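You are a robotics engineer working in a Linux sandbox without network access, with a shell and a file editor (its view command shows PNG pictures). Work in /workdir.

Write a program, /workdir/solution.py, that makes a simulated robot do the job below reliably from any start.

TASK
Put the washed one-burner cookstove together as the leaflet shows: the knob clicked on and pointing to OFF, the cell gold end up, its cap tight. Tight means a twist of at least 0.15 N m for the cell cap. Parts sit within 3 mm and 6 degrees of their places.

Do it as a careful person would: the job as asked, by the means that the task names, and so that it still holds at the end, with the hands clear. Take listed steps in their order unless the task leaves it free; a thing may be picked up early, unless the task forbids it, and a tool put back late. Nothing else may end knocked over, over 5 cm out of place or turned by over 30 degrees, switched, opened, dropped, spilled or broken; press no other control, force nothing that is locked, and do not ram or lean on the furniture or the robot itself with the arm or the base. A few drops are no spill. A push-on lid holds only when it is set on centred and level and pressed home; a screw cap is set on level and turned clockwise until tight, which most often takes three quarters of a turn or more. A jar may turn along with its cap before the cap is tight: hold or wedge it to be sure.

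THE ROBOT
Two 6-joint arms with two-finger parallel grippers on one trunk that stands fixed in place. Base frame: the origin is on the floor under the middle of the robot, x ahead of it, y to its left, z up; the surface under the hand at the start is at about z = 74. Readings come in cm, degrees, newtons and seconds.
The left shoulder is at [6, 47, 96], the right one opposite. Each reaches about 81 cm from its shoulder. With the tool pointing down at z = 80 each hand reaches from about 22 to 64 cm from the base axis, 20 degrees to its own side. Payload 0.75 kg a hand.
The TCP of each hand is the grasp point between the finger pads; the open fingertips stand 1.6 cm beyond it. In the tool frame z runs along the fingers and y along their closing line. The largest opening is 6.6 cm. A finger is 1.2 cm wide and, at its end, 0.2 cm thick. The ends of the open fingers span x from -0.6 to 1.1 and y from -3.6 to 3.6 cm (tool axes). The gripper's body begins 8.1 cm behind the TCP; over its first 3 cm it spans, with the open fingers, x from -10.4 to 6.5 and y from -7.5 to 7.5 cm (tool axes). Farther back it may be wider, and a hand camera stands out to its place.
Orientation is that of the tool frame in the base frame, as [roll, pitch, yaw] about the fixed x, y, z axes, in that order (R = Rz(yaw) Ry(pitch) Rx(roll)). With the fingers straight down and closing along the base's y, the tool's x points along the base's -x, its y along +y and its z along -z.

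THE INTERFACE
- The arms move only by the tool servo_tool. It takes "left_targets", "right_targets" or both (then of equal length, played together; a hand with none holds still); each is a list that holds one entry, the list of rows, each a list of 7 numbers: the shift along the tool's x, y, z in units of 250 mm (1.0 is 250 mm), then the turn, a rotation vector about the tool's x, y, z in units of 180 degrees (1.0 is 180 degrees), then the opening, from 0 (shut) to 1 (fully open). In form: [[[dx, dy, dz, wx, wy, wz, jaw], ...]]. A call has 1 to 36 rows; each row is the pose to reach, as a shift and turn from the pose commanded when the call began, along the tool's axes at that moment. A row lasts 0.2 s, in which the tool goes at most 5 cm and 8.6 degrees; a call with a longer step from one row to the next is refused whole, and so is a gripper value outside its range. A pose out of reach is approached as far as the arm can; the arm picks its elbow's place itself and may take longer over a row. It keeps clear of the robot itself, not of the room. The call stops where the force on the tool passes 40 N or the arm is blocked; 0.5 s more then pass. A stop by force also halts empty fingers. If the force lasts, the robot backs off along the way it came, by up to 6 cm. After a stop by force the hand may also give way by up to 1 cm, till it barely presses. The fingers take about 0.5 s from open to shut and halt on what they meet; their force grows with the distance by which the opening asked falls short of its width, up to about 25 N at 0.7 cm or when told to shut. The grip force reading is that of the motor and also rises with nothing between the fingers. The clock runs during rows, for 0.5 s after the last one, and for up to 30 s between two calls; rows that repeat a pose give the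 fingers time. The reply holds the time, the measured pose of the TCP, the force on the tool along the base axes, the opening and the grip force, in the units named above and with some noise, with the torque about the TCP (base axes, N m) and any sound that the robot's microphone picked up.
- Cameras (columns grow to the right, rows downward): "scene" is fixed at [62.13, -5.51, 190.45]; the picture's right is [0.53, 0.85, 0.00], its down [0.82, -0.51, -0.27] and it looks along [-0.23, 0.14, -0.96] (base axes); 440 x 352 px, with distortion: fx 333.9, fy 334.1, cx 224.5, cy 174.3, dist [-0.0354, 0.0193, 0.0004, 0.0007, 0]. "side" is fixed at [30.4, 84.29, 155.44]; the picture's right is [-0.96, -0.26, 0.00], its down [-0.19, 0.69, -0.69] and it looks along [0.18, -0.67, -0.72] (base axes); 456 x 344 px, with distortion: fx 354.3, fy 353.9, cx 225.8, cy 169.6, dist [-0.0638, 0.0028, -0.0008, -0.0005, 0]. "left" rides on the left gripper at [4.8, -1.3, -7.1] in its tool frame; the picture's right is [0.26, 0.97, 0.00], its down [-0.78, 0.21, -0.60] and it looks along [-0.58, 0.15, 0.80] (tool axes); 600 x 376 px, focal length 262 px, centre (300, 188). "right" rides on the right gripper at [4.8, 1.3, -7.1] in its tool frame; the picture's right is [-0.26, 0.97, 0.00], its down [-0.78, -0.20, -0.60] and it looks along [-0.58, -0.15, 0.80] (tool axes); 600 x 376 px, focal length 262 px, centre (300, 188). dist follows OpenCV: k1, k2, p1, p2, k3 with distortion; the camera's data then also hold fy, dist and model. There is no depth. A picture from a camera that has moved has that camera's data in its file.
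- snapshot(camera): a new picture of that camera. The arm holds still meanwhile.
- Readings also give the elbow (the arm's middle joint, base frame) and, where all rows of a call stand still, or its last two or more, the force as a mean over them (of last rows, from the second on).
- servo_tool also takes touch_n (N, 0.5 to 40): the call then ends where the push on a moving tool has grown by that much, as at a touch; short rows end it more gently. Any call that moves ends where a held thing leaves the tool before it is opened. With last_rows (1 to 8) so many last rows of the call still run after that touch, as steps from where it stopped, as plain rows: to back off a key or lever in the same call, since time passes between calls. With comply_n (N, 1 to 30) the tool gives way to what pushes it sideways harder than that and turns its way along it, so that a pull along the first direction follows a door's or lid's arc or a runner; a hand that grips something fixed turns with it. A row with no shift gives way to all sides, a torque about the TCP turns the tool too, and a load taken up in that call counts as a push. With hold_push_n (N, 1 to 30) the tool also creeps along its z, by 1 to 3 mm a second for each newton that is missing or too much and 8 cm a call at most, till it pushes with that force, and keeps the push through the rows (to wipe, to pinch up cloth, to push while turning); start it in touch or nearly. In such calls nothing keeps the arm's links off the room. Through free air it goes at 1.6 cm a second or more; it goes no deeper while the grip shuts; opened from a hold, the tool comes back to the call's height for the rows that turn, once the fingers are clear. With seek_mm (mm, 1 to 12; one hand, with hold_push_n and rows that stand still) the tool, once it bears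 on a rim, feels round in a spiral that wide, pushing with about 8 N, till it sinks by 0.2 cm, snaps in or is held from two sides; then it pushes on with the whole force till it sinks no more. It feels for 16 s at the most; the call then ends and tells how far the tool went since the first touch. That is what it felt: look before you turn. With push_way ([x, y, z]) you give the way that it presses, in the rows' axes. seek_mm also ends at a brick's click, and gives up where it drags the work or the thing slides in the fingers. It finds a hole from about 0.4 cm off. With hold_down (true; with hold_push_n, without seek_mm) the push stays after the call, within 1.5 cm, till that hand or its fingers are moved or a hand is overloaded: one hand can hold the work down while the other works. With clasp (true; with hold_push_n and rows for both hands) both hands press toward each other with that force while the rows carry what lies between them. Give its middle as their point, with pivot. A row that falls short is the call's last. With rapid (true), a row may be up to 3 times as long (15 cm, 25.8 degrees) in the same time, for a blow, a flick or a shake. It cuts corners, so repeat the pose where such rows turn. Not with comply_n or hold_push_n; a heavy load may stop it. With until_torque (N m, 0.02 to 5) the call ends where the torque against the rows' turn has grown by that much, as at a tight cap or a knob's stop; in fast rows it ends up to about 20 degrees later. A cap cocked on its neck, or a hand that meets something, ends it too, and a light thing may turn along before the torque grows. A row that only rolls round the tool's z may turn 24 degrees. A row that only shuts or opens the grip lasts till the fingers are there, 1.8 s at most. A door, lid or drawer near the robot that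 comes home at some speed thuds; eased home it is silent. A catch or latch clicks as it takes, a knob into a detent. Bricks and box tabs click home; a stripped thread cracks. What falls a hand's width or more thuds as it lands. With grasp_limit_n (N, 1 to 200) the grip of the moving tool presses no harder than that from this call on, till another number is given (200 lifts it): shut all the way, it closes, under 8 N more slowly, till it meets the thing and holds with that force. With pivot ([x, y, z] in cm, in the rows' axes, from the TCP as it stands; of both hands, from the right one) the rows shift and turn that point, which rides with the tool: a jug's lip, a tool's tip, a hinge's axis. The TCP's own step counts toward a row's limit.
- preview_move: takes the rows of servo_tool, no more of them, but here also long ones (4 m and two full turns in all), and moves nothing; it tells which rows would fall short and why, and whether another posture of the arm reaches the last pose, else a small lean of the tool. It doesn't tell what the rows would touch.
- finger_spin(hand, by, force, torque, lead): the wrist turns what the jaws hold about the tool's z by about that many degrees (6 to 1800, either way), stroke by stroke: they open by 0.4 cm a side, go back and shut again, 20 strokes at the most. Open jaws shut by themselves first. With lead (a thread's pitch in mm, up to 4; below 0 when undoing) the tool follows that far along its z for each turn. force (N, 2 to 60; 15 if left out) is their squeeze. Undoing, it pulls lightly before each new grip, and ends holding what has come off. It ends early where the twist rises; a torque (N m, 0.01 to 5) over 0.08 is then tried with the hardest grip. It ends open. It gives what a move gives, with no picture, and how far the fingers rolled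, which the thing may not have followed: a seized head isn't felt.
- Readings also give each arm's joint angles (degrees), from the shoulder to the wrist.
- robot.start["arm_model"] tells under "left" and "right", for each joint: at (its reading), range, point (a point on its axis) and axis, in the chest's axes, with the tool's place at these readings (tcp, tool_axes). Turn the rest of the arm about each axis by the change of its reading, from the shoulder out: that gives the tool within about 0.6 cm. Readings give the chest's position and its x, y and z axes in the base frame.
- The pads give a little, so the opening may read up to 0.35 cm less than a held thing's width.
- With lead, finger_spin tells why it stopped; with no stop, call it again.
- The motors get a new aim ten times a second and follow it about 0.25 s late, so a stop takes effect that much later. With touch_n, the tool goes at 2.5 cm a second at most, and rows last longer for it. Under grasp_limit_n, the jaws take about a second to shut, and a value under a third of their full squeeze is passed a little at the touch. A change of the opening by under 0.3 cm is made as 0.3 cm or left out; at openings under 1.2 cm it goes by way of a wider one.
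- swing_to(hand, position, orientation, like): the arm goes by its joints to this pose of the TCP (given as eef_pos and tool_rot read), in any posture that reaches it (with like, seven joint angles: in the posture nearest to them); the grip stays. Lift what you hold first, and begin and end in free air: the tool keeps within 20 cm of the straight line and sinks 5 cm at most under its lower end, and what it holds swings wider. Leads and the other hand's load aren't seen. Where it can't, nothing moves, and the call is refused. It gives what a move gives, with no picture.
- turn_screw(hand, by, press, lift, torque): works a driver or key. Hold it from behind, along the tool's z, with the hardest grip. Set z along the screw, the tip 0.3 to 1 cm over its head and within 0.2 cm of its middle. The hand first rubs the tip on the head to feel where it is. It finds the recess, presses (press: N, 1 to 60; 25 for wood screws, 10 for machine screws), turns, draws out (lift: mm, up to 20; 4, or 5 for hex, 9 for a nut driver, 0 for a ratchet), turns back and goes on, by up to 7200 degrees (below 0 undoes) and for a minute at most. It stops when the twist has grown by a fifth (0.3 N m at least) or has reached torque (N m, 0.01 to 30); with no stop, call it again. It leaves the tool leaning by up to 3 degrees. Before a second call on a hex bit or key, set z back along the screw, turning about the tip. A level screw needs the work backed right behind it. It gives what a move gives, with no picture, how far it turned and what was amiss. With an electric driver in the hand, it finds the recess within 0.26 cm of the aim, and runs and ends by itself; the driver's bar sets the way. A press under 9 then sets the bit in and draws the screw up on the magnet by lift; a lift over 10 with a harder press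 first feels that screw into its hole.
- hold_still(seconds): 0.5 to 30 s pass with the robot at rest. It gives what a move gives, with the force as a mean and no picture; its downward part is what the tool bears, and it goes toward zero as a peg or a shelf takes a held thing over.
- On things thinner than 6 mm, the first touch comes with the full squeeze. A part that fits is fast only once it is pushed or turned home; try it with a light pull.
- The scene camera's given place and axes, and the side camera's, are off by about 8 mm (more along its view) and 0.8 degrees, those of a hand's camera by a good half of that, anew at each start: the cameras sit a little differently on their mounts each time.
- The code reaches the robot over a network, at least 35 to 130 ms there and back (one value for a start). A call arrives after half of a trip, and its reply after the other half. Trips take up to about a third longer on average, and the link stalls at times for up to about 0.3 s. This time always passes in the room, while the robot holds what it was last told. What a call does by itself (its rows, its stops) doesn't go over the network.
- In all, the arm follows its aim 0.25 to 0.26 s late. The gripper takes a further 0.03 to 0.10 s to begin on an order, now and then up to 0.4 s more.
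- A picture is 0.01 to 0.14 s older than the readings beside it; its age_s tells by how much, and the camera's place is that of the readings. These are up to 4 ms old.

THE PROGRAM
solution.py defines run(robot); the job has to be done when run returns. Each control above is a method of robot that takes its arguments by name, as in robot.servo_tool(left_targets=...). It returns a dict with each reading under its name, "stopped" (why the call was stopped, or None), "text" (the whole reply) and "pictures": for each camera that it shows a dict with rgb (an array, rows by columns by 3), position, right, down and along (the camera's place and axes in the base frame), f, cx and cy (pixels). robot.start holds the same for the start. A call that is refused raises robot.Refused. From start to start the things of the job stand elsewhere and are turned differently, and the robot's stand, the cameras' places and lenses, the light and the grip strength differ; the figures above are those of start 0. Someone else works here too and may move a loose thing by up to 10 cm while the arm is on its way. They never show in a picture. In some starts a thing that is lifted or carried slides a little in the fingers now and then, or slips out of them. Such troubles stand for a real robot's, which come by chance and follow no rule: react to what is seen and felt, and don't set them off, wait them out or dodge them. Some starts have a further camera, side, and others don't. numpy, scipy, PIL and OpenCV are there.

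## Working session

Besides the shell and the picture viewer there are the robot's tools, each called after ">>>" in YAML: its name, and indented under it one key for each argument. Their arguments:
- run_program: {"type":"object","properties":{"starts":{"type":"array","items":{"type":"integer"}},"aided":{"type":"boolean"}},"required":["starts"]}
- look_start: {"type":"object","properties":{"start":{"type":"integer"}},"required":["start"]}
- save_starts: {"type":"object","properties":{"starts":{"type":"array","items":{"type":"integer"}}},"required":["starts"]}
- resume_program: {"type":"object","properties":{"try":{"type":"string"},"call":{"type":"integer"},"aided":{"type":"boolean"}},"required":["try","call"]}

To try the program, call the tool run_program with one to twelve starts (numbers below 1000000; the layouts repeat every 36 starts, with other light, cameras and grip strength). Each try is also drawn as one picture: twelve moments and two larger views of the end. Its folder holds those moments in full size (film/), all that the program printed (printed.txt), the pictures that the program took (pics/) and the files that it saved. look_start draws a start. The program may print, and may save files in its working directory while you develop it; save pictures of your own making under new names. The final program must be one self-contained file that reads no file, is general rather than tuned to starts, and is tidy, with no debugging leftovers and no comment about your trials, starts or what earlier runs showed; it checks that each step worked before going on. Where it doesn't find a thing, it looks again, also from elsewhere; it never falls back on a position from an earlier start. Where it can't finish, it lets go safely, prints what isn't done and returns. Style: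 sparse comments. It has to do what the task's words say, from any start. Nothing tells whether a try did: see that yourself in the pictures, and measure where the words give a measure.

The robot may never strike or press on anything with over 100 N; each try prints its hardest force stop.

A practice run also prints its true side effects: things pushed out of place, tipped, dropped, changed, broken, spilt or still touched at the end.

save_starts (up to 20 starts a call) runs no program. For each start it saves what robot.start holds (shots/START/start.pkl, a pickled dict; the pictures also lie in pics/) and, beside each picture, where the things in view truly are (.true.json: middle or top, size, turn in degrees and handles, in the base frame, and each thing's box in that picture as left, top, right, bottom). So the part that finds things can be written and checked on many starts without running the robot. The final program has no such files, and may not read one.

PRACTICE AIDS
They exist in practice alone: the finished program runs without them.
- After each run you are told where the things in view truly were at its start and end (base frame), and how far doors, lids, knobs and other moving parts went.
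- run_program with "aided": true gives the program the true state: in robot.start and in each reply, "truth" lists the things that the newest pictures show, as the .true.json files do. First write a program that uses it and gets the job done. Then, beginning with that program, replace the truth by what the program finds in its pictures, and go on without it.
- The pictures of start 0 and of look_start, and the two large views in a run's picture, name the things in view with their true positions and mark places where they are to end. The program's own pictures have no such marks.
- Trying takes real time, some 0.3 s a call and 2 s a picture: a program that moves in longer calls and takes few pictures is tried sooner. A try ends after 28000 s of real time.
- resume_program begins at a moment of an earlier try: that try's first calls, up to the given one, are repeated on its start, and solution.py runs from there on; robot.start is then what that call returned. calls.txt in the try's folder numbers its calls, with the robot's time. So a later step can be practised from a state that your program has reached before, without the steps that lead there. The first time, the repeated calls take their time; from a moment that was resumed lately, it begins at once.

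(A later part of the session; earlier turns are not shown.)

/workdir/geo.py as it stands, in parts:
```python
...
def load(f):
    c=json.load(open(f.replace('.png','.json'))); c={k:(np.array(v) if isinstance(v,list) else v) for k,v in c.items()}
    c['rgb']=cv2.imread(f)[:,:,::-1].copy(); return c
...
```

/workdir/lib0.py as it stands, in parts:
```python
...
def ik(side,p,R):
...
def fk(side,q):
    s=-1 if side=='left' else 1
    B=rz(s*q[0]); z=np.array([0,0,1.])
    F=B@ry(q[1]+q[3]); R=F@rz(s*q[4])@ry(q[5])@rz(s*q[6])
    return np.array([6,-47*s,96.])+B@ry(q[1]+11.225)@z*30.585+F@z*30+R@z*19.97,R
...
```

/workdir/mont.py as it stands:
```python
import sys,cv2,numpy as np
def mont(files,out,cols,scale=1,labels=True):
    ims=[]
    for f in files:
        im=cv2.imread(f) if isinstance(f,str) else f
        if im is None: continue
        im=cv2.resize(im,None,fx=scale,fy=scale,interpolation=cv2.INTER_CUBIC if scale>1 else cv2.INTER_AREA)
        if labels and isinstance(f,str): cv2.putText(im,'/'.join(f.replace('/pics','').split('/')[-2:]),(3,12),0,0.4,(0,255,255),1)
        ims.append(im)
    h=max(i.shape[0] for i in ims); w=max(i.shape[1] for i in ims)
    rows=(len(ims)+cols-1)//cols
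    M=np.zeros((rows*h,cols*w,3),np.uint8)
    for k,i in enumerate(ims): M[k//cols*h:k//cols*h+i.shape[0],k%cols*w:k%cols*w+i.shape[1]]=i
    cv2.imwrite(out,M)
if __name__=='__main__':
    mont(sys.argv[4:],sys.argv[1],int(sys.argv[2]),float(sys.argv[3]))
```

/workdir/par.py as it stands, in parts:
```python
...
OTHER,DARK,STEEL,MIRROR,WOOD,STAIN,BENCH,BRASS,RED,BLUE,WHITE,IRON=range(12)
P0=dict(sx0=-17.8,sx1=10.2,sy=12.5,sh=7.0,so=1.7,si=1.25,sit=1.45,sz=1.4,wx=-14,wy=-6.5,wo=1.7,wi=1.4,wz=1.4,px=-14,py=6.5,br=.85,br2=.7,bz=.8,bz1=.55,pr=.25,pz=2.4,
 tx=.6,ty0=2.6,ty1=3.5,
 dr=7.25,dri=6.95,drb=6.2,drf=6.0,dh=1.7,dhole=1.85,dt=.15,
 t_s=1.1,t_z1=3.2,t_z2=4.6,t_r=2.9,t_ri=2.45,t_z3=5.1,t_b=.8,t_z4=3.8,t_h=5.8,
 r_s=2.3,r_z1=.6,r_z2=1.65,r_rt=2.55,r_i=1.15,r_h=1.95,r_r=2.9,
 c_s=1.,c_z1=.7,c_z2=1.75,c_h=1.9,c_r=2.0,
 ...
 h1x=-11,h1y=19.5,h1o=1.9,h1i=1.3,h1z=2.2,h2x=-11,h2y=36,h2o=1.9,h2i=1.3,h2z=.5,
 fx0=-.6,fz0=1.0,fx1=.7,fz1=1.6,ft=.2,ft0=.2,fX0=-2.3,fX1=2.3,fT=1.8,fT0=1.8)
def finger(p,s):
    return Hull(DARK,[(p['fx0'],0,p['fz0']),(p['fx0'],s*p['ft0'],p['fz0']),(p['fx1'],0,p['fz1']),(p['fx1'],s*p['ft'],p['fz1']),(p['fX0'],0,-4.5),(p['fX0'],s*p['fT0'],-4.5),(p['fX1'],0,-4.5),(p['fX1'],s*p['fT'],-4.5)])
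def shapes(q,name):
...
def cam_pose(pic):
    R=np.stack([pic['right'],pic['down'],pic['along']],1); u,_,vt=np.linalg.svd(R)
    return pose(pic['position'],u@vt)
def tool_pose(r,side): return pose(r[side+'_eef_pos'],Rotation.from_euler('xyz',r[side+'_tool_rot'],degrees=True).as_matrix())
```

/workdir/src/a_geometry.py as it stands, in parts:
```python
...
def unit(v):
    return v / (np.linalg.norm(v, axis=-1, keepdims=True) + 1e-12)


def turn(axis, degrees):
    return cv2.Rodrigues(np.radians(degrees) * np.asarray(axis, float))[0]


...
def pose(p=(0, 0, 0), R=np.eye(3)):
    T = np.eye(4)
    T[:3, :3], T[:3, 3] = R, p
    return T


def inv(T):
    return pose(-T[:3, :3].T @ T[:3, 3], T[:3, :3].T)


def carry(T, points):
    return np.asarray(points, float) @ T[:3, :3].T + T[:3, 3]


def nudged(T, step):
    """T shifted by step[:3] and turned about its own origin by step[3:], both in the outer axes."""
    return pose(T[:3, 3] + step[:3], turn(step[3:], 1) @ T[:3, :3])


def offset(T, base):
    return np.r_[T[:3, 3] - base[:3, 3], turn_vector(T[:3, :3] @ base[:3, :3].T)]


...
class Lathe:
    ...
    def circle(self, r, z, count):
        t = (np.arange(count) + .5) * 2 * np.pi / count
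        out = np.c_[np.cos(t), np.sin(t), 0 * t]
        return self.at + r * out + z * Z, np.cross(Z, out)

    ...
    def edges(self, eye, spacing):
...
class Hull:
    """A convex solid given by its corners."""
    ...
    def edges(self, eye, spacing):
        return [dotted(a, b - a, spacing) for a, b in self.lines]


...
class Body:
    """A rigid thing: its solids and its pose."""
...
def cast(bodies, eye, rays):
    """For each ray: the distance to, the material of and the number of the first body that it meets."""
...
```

View /workdir/v/a.png

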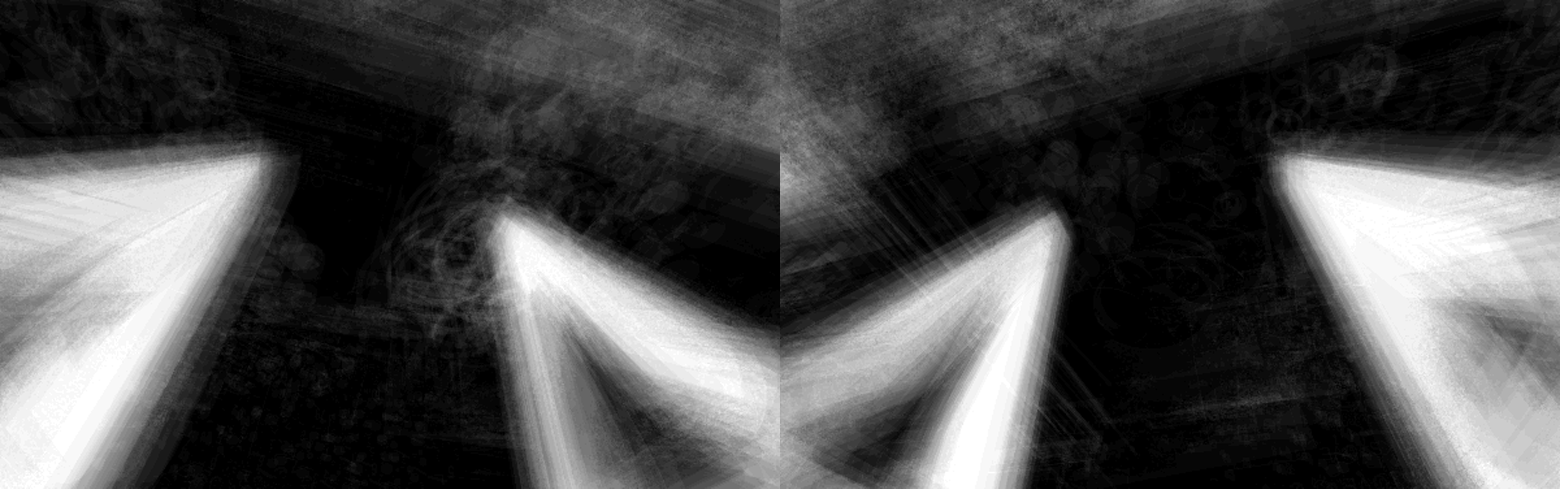

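```bash
cd /workdir && cat > src/c_vision.py <<'E'


# ---------------------------------------------------------------- fitting outlines to pictures

def tones(rgb):
    """Log brightness, redness and yellowness."""
    r, g, b = np.moveaxis(rgb, -1, 0)
    total = r + g + b + 30
    return np.stack([np.log(total / 3), (r - g) / total, ((r + g) / 2 - b) / total], -1)


def camera_pose(picture):
    u, _, vt = np.linalg.svd(np.stack([picture[k] for k in ('right', 'down', 'along')], 1))
    return pose(picture['position'], u @ vt)


class View:
    """A picture without distortion, with its camera's pose and the fingers that ride with that camera."""

    def __init__(self, picture):
        rgb = np.ascontiguousarray(picture['rgb'], np.uint8)
        self.f, self.centre = picture['f'], np.array([picture['cx'], picture['cy']]) - .5
        if picture.get('dist') is not None:
            lens, plain = (np.array([[self.f, 0, self.centre[0]], [0, fy, self.centre[1]], [0, 0, 1]])
                           for fy in (picture['fy'], self.f))
            rgb = cv2.undistort(rgb, lens, np.array(picture['dist'], float), None, plain)
        self.rgb = cv2.GaussianBlur(rgb.astype(np.float32), (0, 0), .6)
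        self.size = np.array(rgb.shape[1::-1])
        self.T = camera_pose(picture)
        self.riders = []

    def project(self, points):
        p = carry(inv(self.T), points)
        return self.centre + self.f * p[..., :2] / np.maximum(p[..., 2:], 1e-3)

    def rays(self, pixels):
        return unit(np.c_[(pixels - self.centre) / self.f, np.ones(len(pixels))]) @ self.T[:3, :3].T

    def shows(self, pixels, margin=3):
        return ((pixels > margin) & (pixels < self.size - 1 - margin)).all(-1)

    def colours(self, pixels):
        grid = np.clip(pixels, -9, 9999).astype(np.float32)
        return cv2.remap(self.rgb, grid[..., 0], grid[..., 1], cv2.INTER_CUBIC, borderMode=cv2.BORDER_REPLICATE).clip(0)

    def fingers(self):
        return [Body(b.name, b.solids, self.T @ b.T) for b in self.riders]


class Outline:
    """The edges of a body that a view should show, as points with the materials on either side."""

    def __init__(self, view, body, scene, creases=False):
        self.view, self.body = view, body
        eye = view.T[:3, 3]
        local_eye = carry(inv(body.T), eye)
        found = [e for s in body.solids if s.marked
                 for e in s.edges(local_eye, 2.5 * np.linalg.norm(s.middle - local_eye) / view.f)]
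        self.points, self.tangents = (np.vstack(column) for column in zip(*found))
        self.keep(view.shows(self.pixels()[0]))
        pixels, normals = self.pixels()
        bodies = [body] + [b for b in scene if b is not body] + view.fingers()
        depth, material, owner = (a.reshape(4, -1) for a in cast(
            bodies, eye, view.rays(np.vstack([pixels + s * normals for s in (-.15, .15, -1.8, 1.8)]))))
        behind = depth[:2] - np.linalg.norm(carry(body.T, self.points) - eye, axis=1)
        slack = .1 + depth[:2].min(0) / view.f * 2
        seen = (behind > -slack).all(0) & ((behind < 3 * slack) & (owner[:2] == 0)).any(0)
        seen &= (material[:2] == material[2:]).all(0)
        contrast = TONE[material[1]] - TONE[material[0]]
        direction = contrast / (SPREAD[material[0]] ** 2 + SPREAD[material[1]] ** 2)
        clarity = (direction * contrast).sum(1)
        self.crease = (material[0] == material[1]) & creases & (owner < len(bodies) - len(view.riders)).all(0)
        self.direction = direction / (clarity[:, None] + 1e-9)
        self.keep(seen & ((clarity > 1.2) | self.crease), 'direction', 'crease')

    def keep(self, chosen, *more):
        for name in ('points', 'tangents', *more):
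            setattr(self, name, getattr(self, name)[chosen])

    def pixels(self):
        a, b = (self.view.project(carry(self.body.T, self.points + s * self.tangents)) for s in (0, .01))
        return a, unit(b - a)[:, ::-1] * (1, -1)

    def search(self, reach):
        """Notes the likeliest few edges of the picture across each point."""
        pixels, self.normals = self.pixels()
        if not len(pixels):
            self.found = self.strength = np.zeros((0, 3))
            return
        steps = np.arange(-np.ceil(reach) - 2, np.ceil(reach) + 2.1, .5)
        rgb = self.view.colours(pixels[:, None] + steps[:, None] * self.normals[:, None])
        slope = np.linalg.norm(rgb[:, 2:] - rgb[:, :-2], axis=2)
        before, here, after = slope[:, 2:-4], slope[:, 3:-3], slope[:, 4:-2]
        tone = (tones(rgb) * self.direction[:, None]).sum(2)
        likeness = np.where(self.crease[:, None], .5, np.clip(1.8 * (tone[:, 8:] - tone[:, :-8]) - .2, 0, 1))
        strength = likeness * here ** 2 / (here ** 2 + 40) * ((here >= before) & (here > after))
        where = steps[4:-4] + .25 * np.clip((after - before) / (2 * here - before - after + 1e-6), -1, 1)
        best = np.argsort(-strength * (1 + here / 200), axis=1)[:, :3]
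        self.strength = np.take_along_axis(strength, best, 1)
        self.found = np.take_along_axis(where, best, 1) + (pixels * self.normals).sum(1)[:, None]

    def misses(self, scale):
        """How far each point lies from its edge (pixels), and how much that edge is trusted."""
        miss = self.found - (self.view.project(carry(self.body.T, self.points)) * self.normals).sum(1)[:, None]
        trust = self.strength / (1 + (miss / scale) ** 2) ** 2
        rows, best = np.arange(len(miss)), trust.argmax(1)
        return miss[rows, best], trust[rows, best]

    def slopes(self, about):
        """How the points' pixels move across their edges as the body shifts, and turns about a point."""
        world = carry(self.body.T, self.points)
        p = carry(inv(self.view.T), world)
        g = np.c_[self.normals, -(self.normals * p[:, :2]).sum(1) / p[:, 2]] * self.view.f / p[:, 2:]
        g = g @ self.view.T[:3, :3].T
        return np.c_[g, np.radians(np.cross(world - about, g))]

    def agreement(self):
        """The share of the outline that lies on an edge of the right kind."""
        self.search(2)
        return self.misses(2.)[1][~self.crease].sum() / ((~self.crease).sum() + 3)


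class Free:
    """A view's or body's pose that a fit may change, with what is known of it beforehand."""

    def __init__(self, thing, shift, twist, prior=None):
        self.thing, self.prior = thing, thing.T.copy() if prior is None else prior
        self.knowledge = np.diag(np.r_[np.ones(3) * shift, np.ones(3) * twist] ** -2.)


def fit(pairs, frees, scene, reaches=(8, 4, 2), creases=()):
    """Moves the free poses till the outlines of the (view, body) pairs lie on the pictures' edges."""
    for reach in reaches:
        outlines = [Outline(v, b, scene, reach <= 3 and b.name in creases) for v, b in pairs]
        for outline in outlines:
            outline.search(reach)
        for scale in np.geomspace(reach, max(reach / 3, .9), 5):
            H, pull = np.zeros((6 * len(frees),) * 2), np.zeros(6 * len(frees))
            for k, free in enumerate(frees):
                part = slice(6 * k, 6 * k + 6)
                H[part, part], pull[part] = free.knowledge, -free.knowledge @ offset(free.thing.T, free.prior)
            for outline in outlines:
                if len(outline.points):
                    miss, trust = outline.misses(scale)
                    signs = [(f.thing is outline.body) - (f.thing is outline.view) for f in frees]
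                    J = np.hstack([s * outline.slopes(f.thing.T[:3, 3]) if s else np.zeros((len(miss), 6))
                                   for s, f in zip(signs, frees)])
                    weighted = J.T * trust / scale ** 2
                    H, pull = H + weighted @ J, pull + weighted @ miss
            spread = np.linalg.inv(H)
            for k, (free, step) in enumerate(zip(frees, (spread @ pull).reshape(-1, 6))):
                free.thing.T = nudged(free.thing.T, step)
                free.doubt = spread[6 * k:6 * k + 6, 6 * k:6 * k + 6]
    return outlines
E
cat > dev0.py <<'E'
from par import *
TS=np.array([[4.8,0,.05,.7,.06,.08],[3.9,0,0,.35,.025,.03],[5.1,.01,.025,.3,.012,.02],[4.6,.07,.11,.4,.035,.04],[5.0,.1,.16,.25,.02,.025],[4.6,.16,.22,.35,.04,.04],[4.7,-.04,.045,.3,.012,.015],[4.8,.11,.33,.35,.03,.06],[4.6,.5,.27,.3,.08,.05],[4.3,-.12,-.3,.4,.05,.1],[5.5,0,.01,.15,.01,.02],[4.2,0,.01,.35,.02,.025]])
TONE,SPREAD=TS[:,:3],TS[:,3:]
exec(open('src/c_vision.py').read())
import pickle
from mont import mont
np.set_printoptions(suppress=True,precision=2,linewidth=200)
def draw(view,outs,k=2,box=None,gamma=0.7):
    im=cv2.resize((255*(view.rgb[:,:,::-1]/255)**gamma).astype(np.uint8),None,fx=k,fy=k,interpolation=cv2.INTER_CUBIC)
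    for o in outs:
        if o.view is not view or not len(o.points): continue
        o.search(2); m,t=o.misses(1.5)
        for p,tt,c in zip(o.pixels()[0],t,o.crease):
            cv2.circle(im,tuple(np.round(((p+.5)*k-.5)*16).astype(int).clip(-99999,99999).tolist()),10,((255,200,0) if c else (0,255,0)) if tt>(.15 if c else .3) else (0,0,255),-1,cv2.LINE_AA,4)
    if box: im=im[int(box[1]*k):int(box[3]*k),int(box[0]*k):int(box[2]*k)]
    return np.ascontiguousarray(im)
E
cat > fing.py <<'E'
from dev0 import *
from scipy.optimize import least_squares
log=pickle.load(open('runs/011_start0/log.pkl','rb'))
ims=[]
for i in [12,9,47]:
    l=log[i]; side=l['side']; v=View(l['pic']); v.T=inv(tool_pose(l['r'],side))@v.T; w=l['r'][side+'_gripper_width']
    F=[Body('f',[finger(P0,s)],pose((0,s*w/2,0))) for s in (1,-1)]
    ims.append(draw(v,[Outline(v,f,F) for f in F],1))
mont(ims,'v/a.png',3)
E
python3 fing.py
```

```text
(no output)
```

View /workdir/v/a.png

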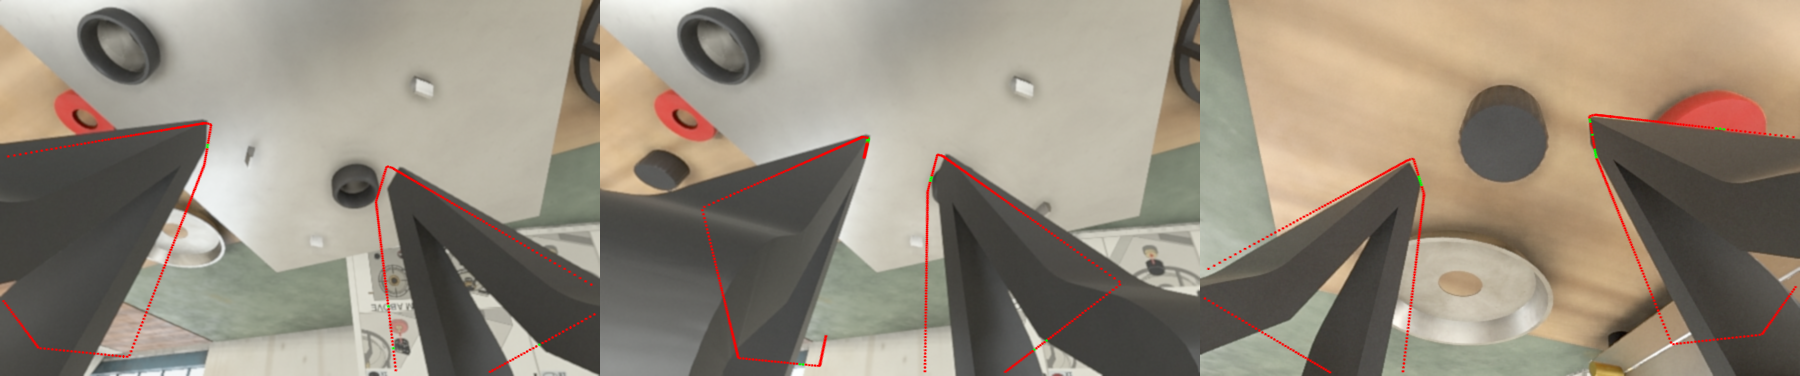

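```bash
cd /workdir && cat > ba.py <<'E'
from dev0 import *
from scipy.spatial import cKDTree
import json
def all_edges(solids,eye,f): return np.vstack([e[0] for s in solids if s.marked for e in s.edges(eye,2.5*np.linalg.norm(s.middle-eye)/f)])
def bundle(pairs,scene_of,apply,x,sig,P,psig,reaches,shape=shapes,creases=(),Pprior=None,its=3):
    """x: pose variables with zero-mean prior sig; P: shape params, psig: {name:(sigma,bodies)}"""
    keys=list(psig); Pp=dict(Pprior or P); n=len(x); bodies={id(b):b for _,b in pairs}
    for v,_ in pairs:
        for b in scene_of(v): bodies[id(b)]=b
    things=list({id(t):t for p in pairs for t in p}.values())
    def reshape():
        S={}
        for b in bodies.values(): b.solids=S.setdefault(b.name,None) or shape(P,b.name); S[b.name]=b.solids
    for reach in reaches:
        apply(x); reshape()
        outs=[Outline(v,b,scene_of(v),reach<=3 and b.name in creases) for v,b in pairs]
        outs=[o for o in outs if len(o.points)]
        T0={id(t):t.T.copy() for t in things}; D={id(t):np.zeros((6,n)) for t in things}
        for i in range(n):
            xx=x.copy(); xx[i]+=1e-3; apply(xx)
            for t in things:
                if not np.array_equal(t.T,T0[id(t)]): D[id(t)][:,i]=offset(t.T,T0[id(t)])/1e-3
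        apply(x)
        pert={(k,nm):shape({**P,k:P[k]+1e-3},nm) for k in keys for nm in psig[k][1]}
        for o in outs:
            o.search(reach); J=np.zeros((len(o.points),n+len(keys)))
            J[:,:n]=o.slopes(o.body.T[:3,3])@D[id(o.body)]-o.slopes(o.view.T[:3,3])@D[id(o.view)]
            g=o.slopes(o.body.T[:3,3])[:,:3]@o.body.T[:3,:3]; eye=carry(inv(o.body.T),o.view.T[:3,3])
            for j,k in enumerate(keys):
                if o.body.name in psig[k][1]:
                    E=all_edges(pert[k,o.body.name],eye,o.view.f); d,i=cKDTree(E).query(o.points)
                    J[:,n+j]=((E[i]-o.points)*g).sum(1)/1e-3*(d<5e-3)
            o.cols=np.flatnonzero(abs(J).max(0)>1e-9); o.J=J[:,o.cols]
            o.m0=o.found-(o.pixels()[0]*o.normals).sum(1)[:,None]
        dx=np.zeros(n+len(keys)); W=np.r_[sig,[psig[k][0] for k in keys]]**-2.; cur=np.r_[x,[P[k]-Pp[k] for k in keys]]
        for scale in np.geomspace(reach,max(reach/3,.8),its):
            H=np.diag(W); b=-W*cur; tot=[]
            for o in outs:
                m=o.m0-(o.J@dx[o.cols])[:,None]; t=o.strength/(1+(m/scale)**2)**2; r=np.arange(len(m)); k=t.argmax(1)
                Jw=o.J.T*t[r,k]/scale**2; H[np.ix_(o.cols,o.cols)]+=Jw@o.J; b[o.cols]+=Jw@o.m0[r,k]; tot.append(abs(m[r,k])[o.strength[r,k]>.2])
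            dx=np.linalg.solve(H,b)
        x+=dx[:n]
        for j,k in enumerate(keys): P[k]+=dx[n+j]
        print(reach,'median miss',np.median(np.concatenate(tot)).round(3),flush=True)
    apply(x); reshape(); sd=np.sqrt(np.diag(np.linalg.inv(H)))
    print(' '.join(f'{k}={P[k]:.3f}({sd[n+j]:.2f})' for j,k in enumerate(keys)))
    return outs,sd[:n]
E
cat > fing.py <<'E'
from ba import *
log=pickle.load(open('runs/011_start0/log.pkl','rb'))
def shape(p,name):
    s=1 if name=='f+' else -1
    return [finger(p,s),Hull(DARK,[(x,s*y,z) for z,xs,t in [(-3.4,(-1.2,2.15),1.6),(-5.2,(-2.,3.3),2.4),(-6.5,(-2.,3.3),2.4)] for x in xs for y in (0,t)],marked=False)]
P=dict(P0); P.update(fX0=-1.7,fX1=2.5,fx0=-.4,fx1=.7,fz0=1.3)
views=[];pairs=[];M0=[]
def add(pic,r,side,g):
    v=View(pic); v.g=g; w=r[side+'_gripper_width']
    v.F=[Body(n,shape(P,n),pose((0,s*w/2,0))) for s,n in ((1,'f+'),(-1,'f-'))]; views.append(v); pairs.extend((v,f) for f in v.F)
for s in range(40):
    d=pickle.load(open(f'shots/{s}/start.pkl','rb'))
    for side in ['left','right']:
        sg=1 if side=='left' else -1
        add(d['pictures'][side],d,side,len(M0)); M0.append(pose((4.8,-1.27*sg,-7.1),(inv(tool_pose(d,side))@views[-1].T)[:3,:3]))
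for l in log[8:13]*4: add(l['pic'],l['r'],'left',0)
def apply(x):
    x=x.reshape(-1,6)
    for v in views: v.T=nudged(M0[v.g],x[v.g])
x=np.zeros(6*len(M0)); sig=np.tile([.25]*3+[.4]*3,len(M0))
ps={k:(.3,['f+','f-']) for k in 'fx0 fz0 fx1 fz1 ft fX0 fX1 fT'.split()}
outs,sd=bundle(pairs,lambda v:v.F,apply,x,sig,P,ps,[24,12,6,3,2,2],shape)
x=x.reshape(-1,6); print(x[::2].mean(0),x[1::2].mean(0),x.std(0),sd.reshape(-1,6).mean(0)); print(x[:2])
json.dump(P,open('P.json','w')); pickle.dump([nudged(m,d) for m,d in zip(M0,x)],open('mounts.pkl','wb'))
mont([draw(views[i],outs,1) for i in [0,1,80,81,82,11]],'v/a.png',3)
E
time python3 fing.py
```

```text
24 median miss 1.118
12 median miss 0.641
6 median miss 0.439
3 median miss 0.296
2 median miss 0.238
2 median miss 0.23
fx0=-0.203(0.01) fz0=1.685(0.02) fx1=0.794(0.01) fz1=1.680(0.02) ft=0.155(0.00) fX0=-1.261(0.01) fX1=2.217(0.01) fT=2.248(0.01)
[-0.03  0.35  0.05  1.29 -0.05  0.7 ] [ 0.06 -0.22 -0.02 -1.49  0.05 -0.71] [0.28 0.39 0.48 1.45 0.35 0.77] [0.02 0.02 0.03 0.12 0.1  0.09]
[[-0.25  0.31  0.87  1.76  0.8   1.12]
 [ 0.01 -0.32  0.23 -1.64  0.27 -0.53]]
real	0m13.920s
user	0m13.288s
sys	0m0.366s
```

View /workdir/v/a.png

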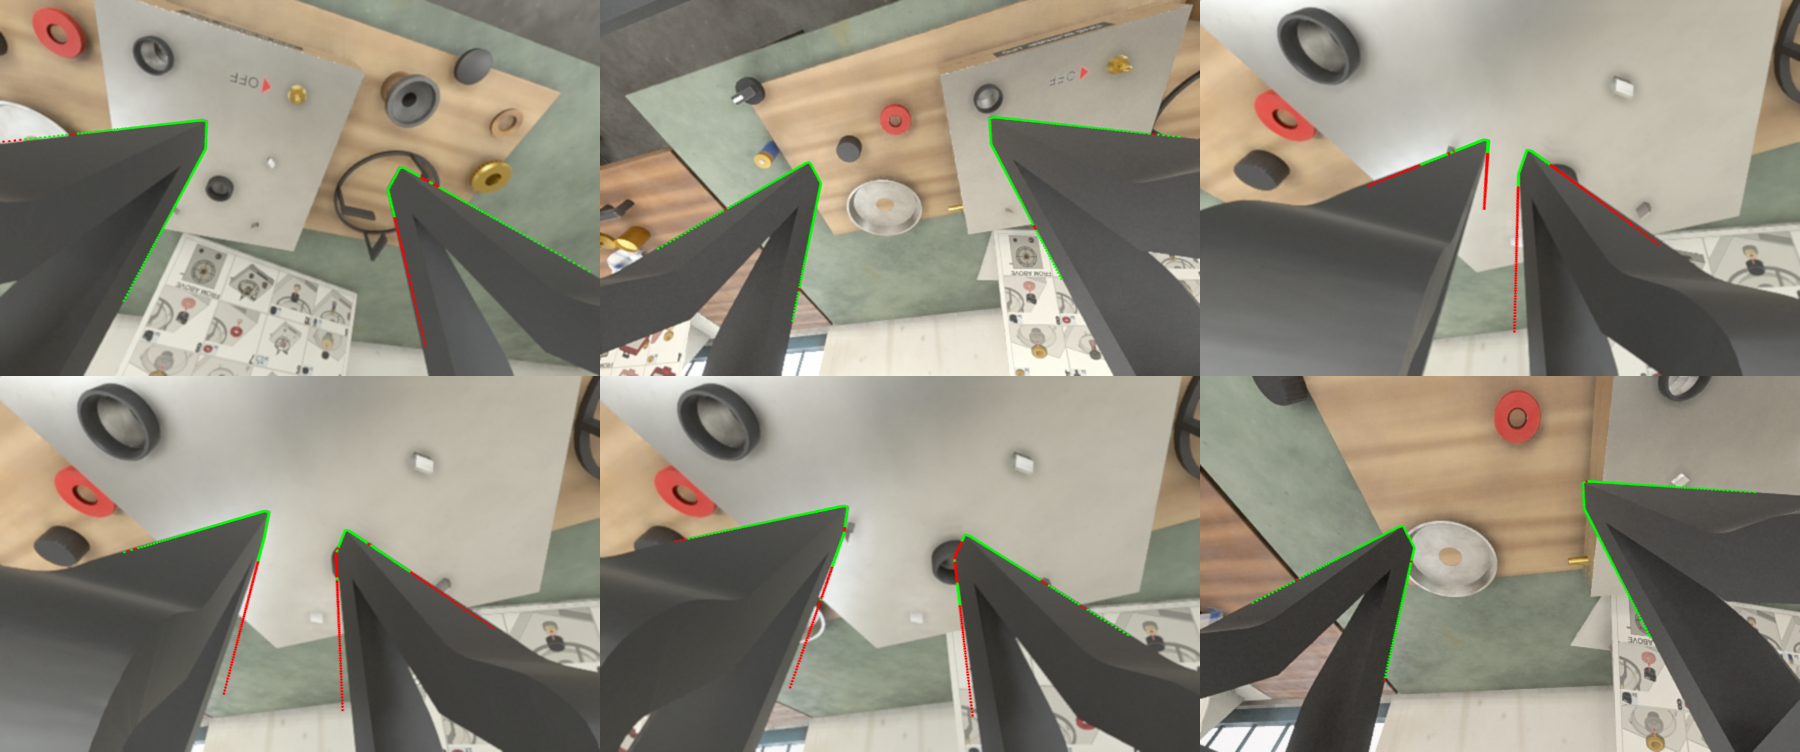

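```bash
cd /workdir && python3 - <<'E'
import re
s=open('par.py').read()
a=s.index("    return Hull(DARK,[(p['fx0']"); b=s.index('\n',a)
s=s[:a]+"    return Hull(DARK,[(p[x],s*p[y],z) for x,z in (('fx0',p['fz0']),('fx1',p['fz1'])) for y in ('fy','ft')]+[(p[x],s*p[y],-4.5) for x in ('fX0','fX1') for y in ('fY','fT')])"+s[b:]
s=s.replace("fx0=-.6,","fy=0,fY=.25,fx0=-.6,")
open('par.py','w').write(s)
s=open('fing.py').read()
s=s.replace("'fx0 fz0","'fy fY fx0 fz0").replace("fz0=1.3","fz0=1.6,fT=2.2")
open('fing.py','w').write(s)
E
time python3 fing.py
```

```text
24 median miss 0.757
12 median miss 0.283
6 median miss 0.136
3 median miss 0.095
2 median miss 0.089
2 median miss 0.089
fy=0.004(0.00) fY=0.595(0.01) fx0=-0.176(0.02) fz0=1.581(0.02) fx1=0.818(0.02) fz1=1.585(0.02) ft=0.171(0.00) fX0=-2.342(0.02) fX1=2.037(0.01) fT=2.844(0.01)
[-0.05  0.07  0.04  0.   -0.02 -0.02] [ 0.06  0.13 -0.06  0.03  0.03  0.11] [0.33 0.3  0.52 0.24 0.26 0.26] [0.02 0.03 0.03 0.13 0.1  0.09]
[[-0.19 -0.02  0.83  0.14  0.39  0.19]
 [ 0.02  0.08  0.19  0.15  0.2   0.51]]
real	0m14.865s
user	0m14.219s
sys	0m0.350s
```

View /workdir/v/a.png

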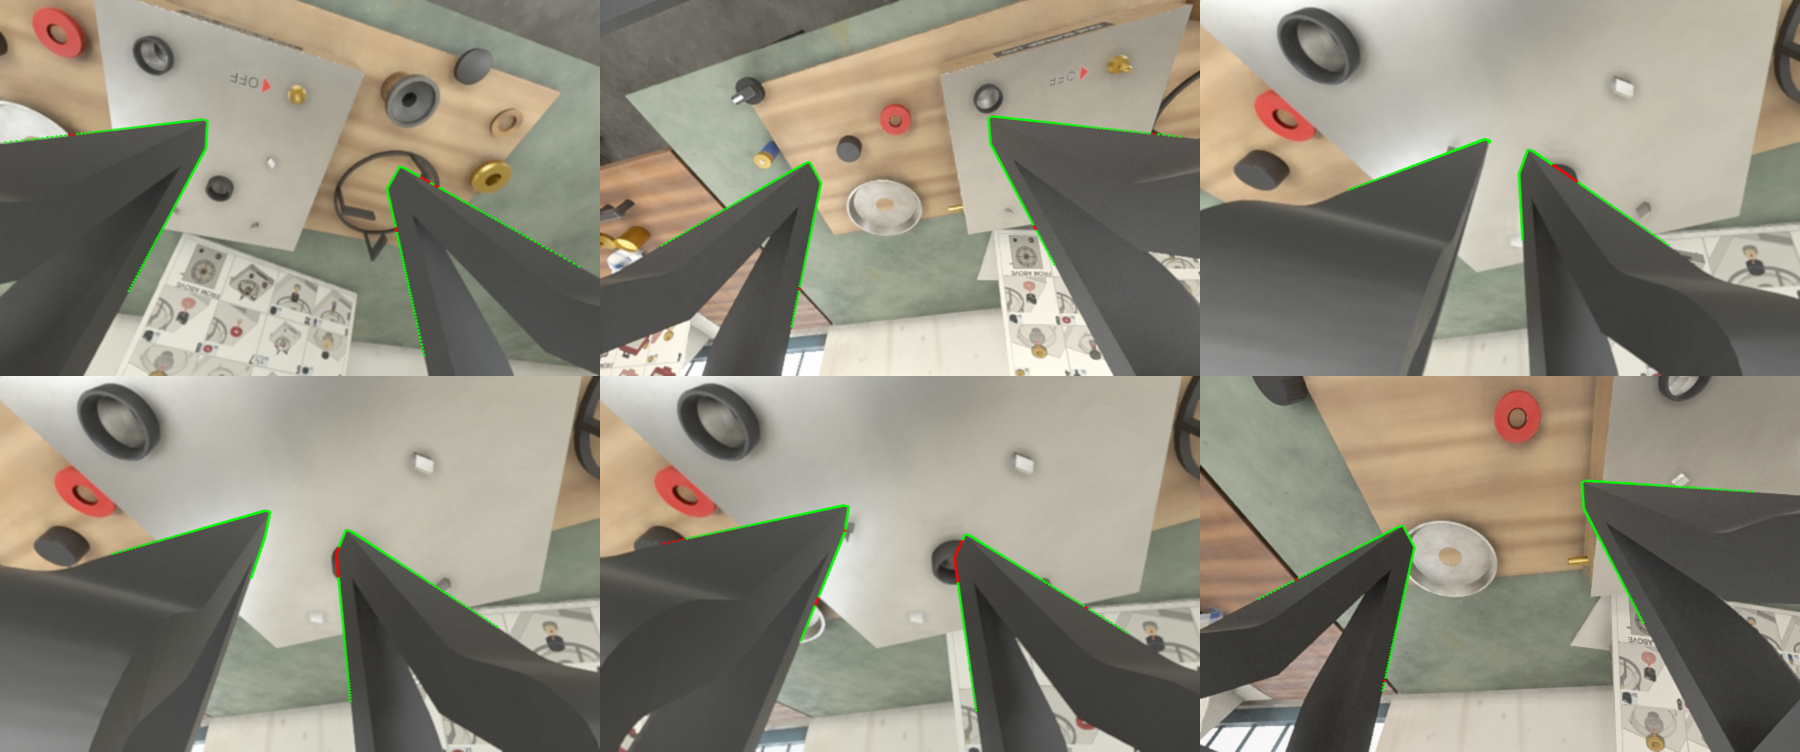

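```bash
cd /workdir && cat > wba.py <<'E'
from ba import *
import lib0,sys
log=pickle.load(open('runs/011_start0/log.pkl','rb')); mounts=pickle.load(open('mounts.pkl','rb'))
P={**P0,**json.load(open('P.json'))}
def fshape(p,s): return [finger(p,s),Hull(DARK,[(x,s*y,z) for z,xs,ts in [(-3.4,(-1.9,1.85),(.5,2.3)),(-5.0,(-2.6,3.3),(.6,3.)),(-6.5,(-2.6,3.3),(.6,3.))] for x in xs for y in ts],marked=False)]
FS={s:fshape(P,s) for s in (1,-1)}
init=dict(dish=(55.5,-19.2,75.2,0),tube=(34,27.5,75.2,0),ring=(42,47.7,75.2,0),top=(29,34.5,75.2,0),pan=(50.5,34,75.2,0),collar=(38.5,-12,75.9,0),cell=(38.7,-34.4,74,0),knob=(28.9,-31.4,75.2,-80),cap=(41.4,-20.8,75.2,0),board=(45,8,75.2,0),bench=(23,0,74,0))
B={n:Body(n,shapes(P,n),pose(v[:3],turn(Z,v[3]))) for n,v in init.items()}
ST=[Body('stove',shapes(P,'stove'),pose((50,8,82.2))) for k in range(4)]
bl=list(B.values())+ST; B0=[b.T.copy() for b in bl]
views=[];pairs=[]
for i,l in enumerate(log):
    if i in (1,2,3,4,5,6,7,8,9,10,11,55,58): continue
    v=View(l['pic']); v.i=i; v.side=side=l['side']; v.mount=mounts[side=='right']; T=tool_pose(l['r'],side); v.q=lib0.ik(side,T[:3,3],T[:3,:3])[0]
    w=l['r'][side+'_gripper_width']; v.riders=[Body('f',FS[s],inv(v.mount)@pose((0,s*w/2,0))) for s in (1,-1)]
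    v.stove=ST[0 if i<16 else 1 if i<55 else 2 if i<58 else 3]
    v.scene=list(B.values())+[v.stove]; v.T=T@v.mount; v.key=None
    views.append(v)
    for b in v.scene:
        if b.name!='bench' and (b.name in('stove','board') or np.linalg.norm(b.T[:3,3]-v.T[:3,3])<40): pairs.append((v,b))
nv=len(views); J6=[0,1,3,4,5,6]
def apply(x):
    x=x.reshape(-1,6)
    for k,v in enumerate(views):
        d=x[int(v.side=='right')]+x[2+k]
        if v.key is None or (d!=v.key).any():
            q=v.q.copy(); q[J6]+=d; v.T=pose(*lib0.fk(v.side,q))@v.mount; v.key=d.copy()
    for k,b in enumerate(bl): b.T=nudged(B0[k],x[2+nv+k])
sig=np.r_[[2.]*12,[.3,.5,.5,.8,.8,.8]*nv,np.concatenate([[.03,.03,.02,.05,.05,.3] if b.name!='stove' else [.05,.05,.05,.05,.05,.05] if b is ST[0] else [.3,.3,.05,.05,.05,1] for b in bl])]
def show(outs,idx,f='v/a.png',cols=4,k=1,box=(90,0,540,290)): mont([draw(v,outs,k,box) for v in views if v.i in idx],f,cols)
if __name__=='__main__':
    x=np.zeros(len(sig))
    ps={k:(.15,['stove']) for k in 'sy wx wy px py'.split()}
    outs,sd=bundle(pairs,lambda v:v.scene,apply,x,sig,P,ps,[30,24,16,12,8,6])
    print(x.reshape(-1,6)[:2],x.reshape(-1,6)[-4:])
    pickle.dump((x,P),open('wba.pkl','wb'))
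    show(outs,[12,15,18,22,26,32,36,39,43,46,54,60])
E
time python3 wba.py
```

```text
30 median miss 0.858
24 median miss 0.739
16 median miss 0.649
12 median miss 0.593
8 median miss 0.523
6 median miss 0.471
sy=12.522(0.01) wx=-13.859(0.01) wy=-7.466(0.01) px=-13.828(0.01) py=6.499(0.01)
[[ 0.05  0.19 -0.42 -0.26  0.73  1.26]
 [ 0.67  0.25 -0.24 -1.47 -0.06  0.65]] [[ 0.09 -0.07  0.01  0.01  0.02  0.02]
 [ 0.05 -0.15  0.03  0.02  0.1   0.64]
 [ 0.04 -0.53  0.01  0.03 -0.01  1.81]
 [-0.01 -0.43  0.    0.02 -0.01  1.82]]
real	0m12.698s
user	0m15.969s
sys	0m0.212s
```

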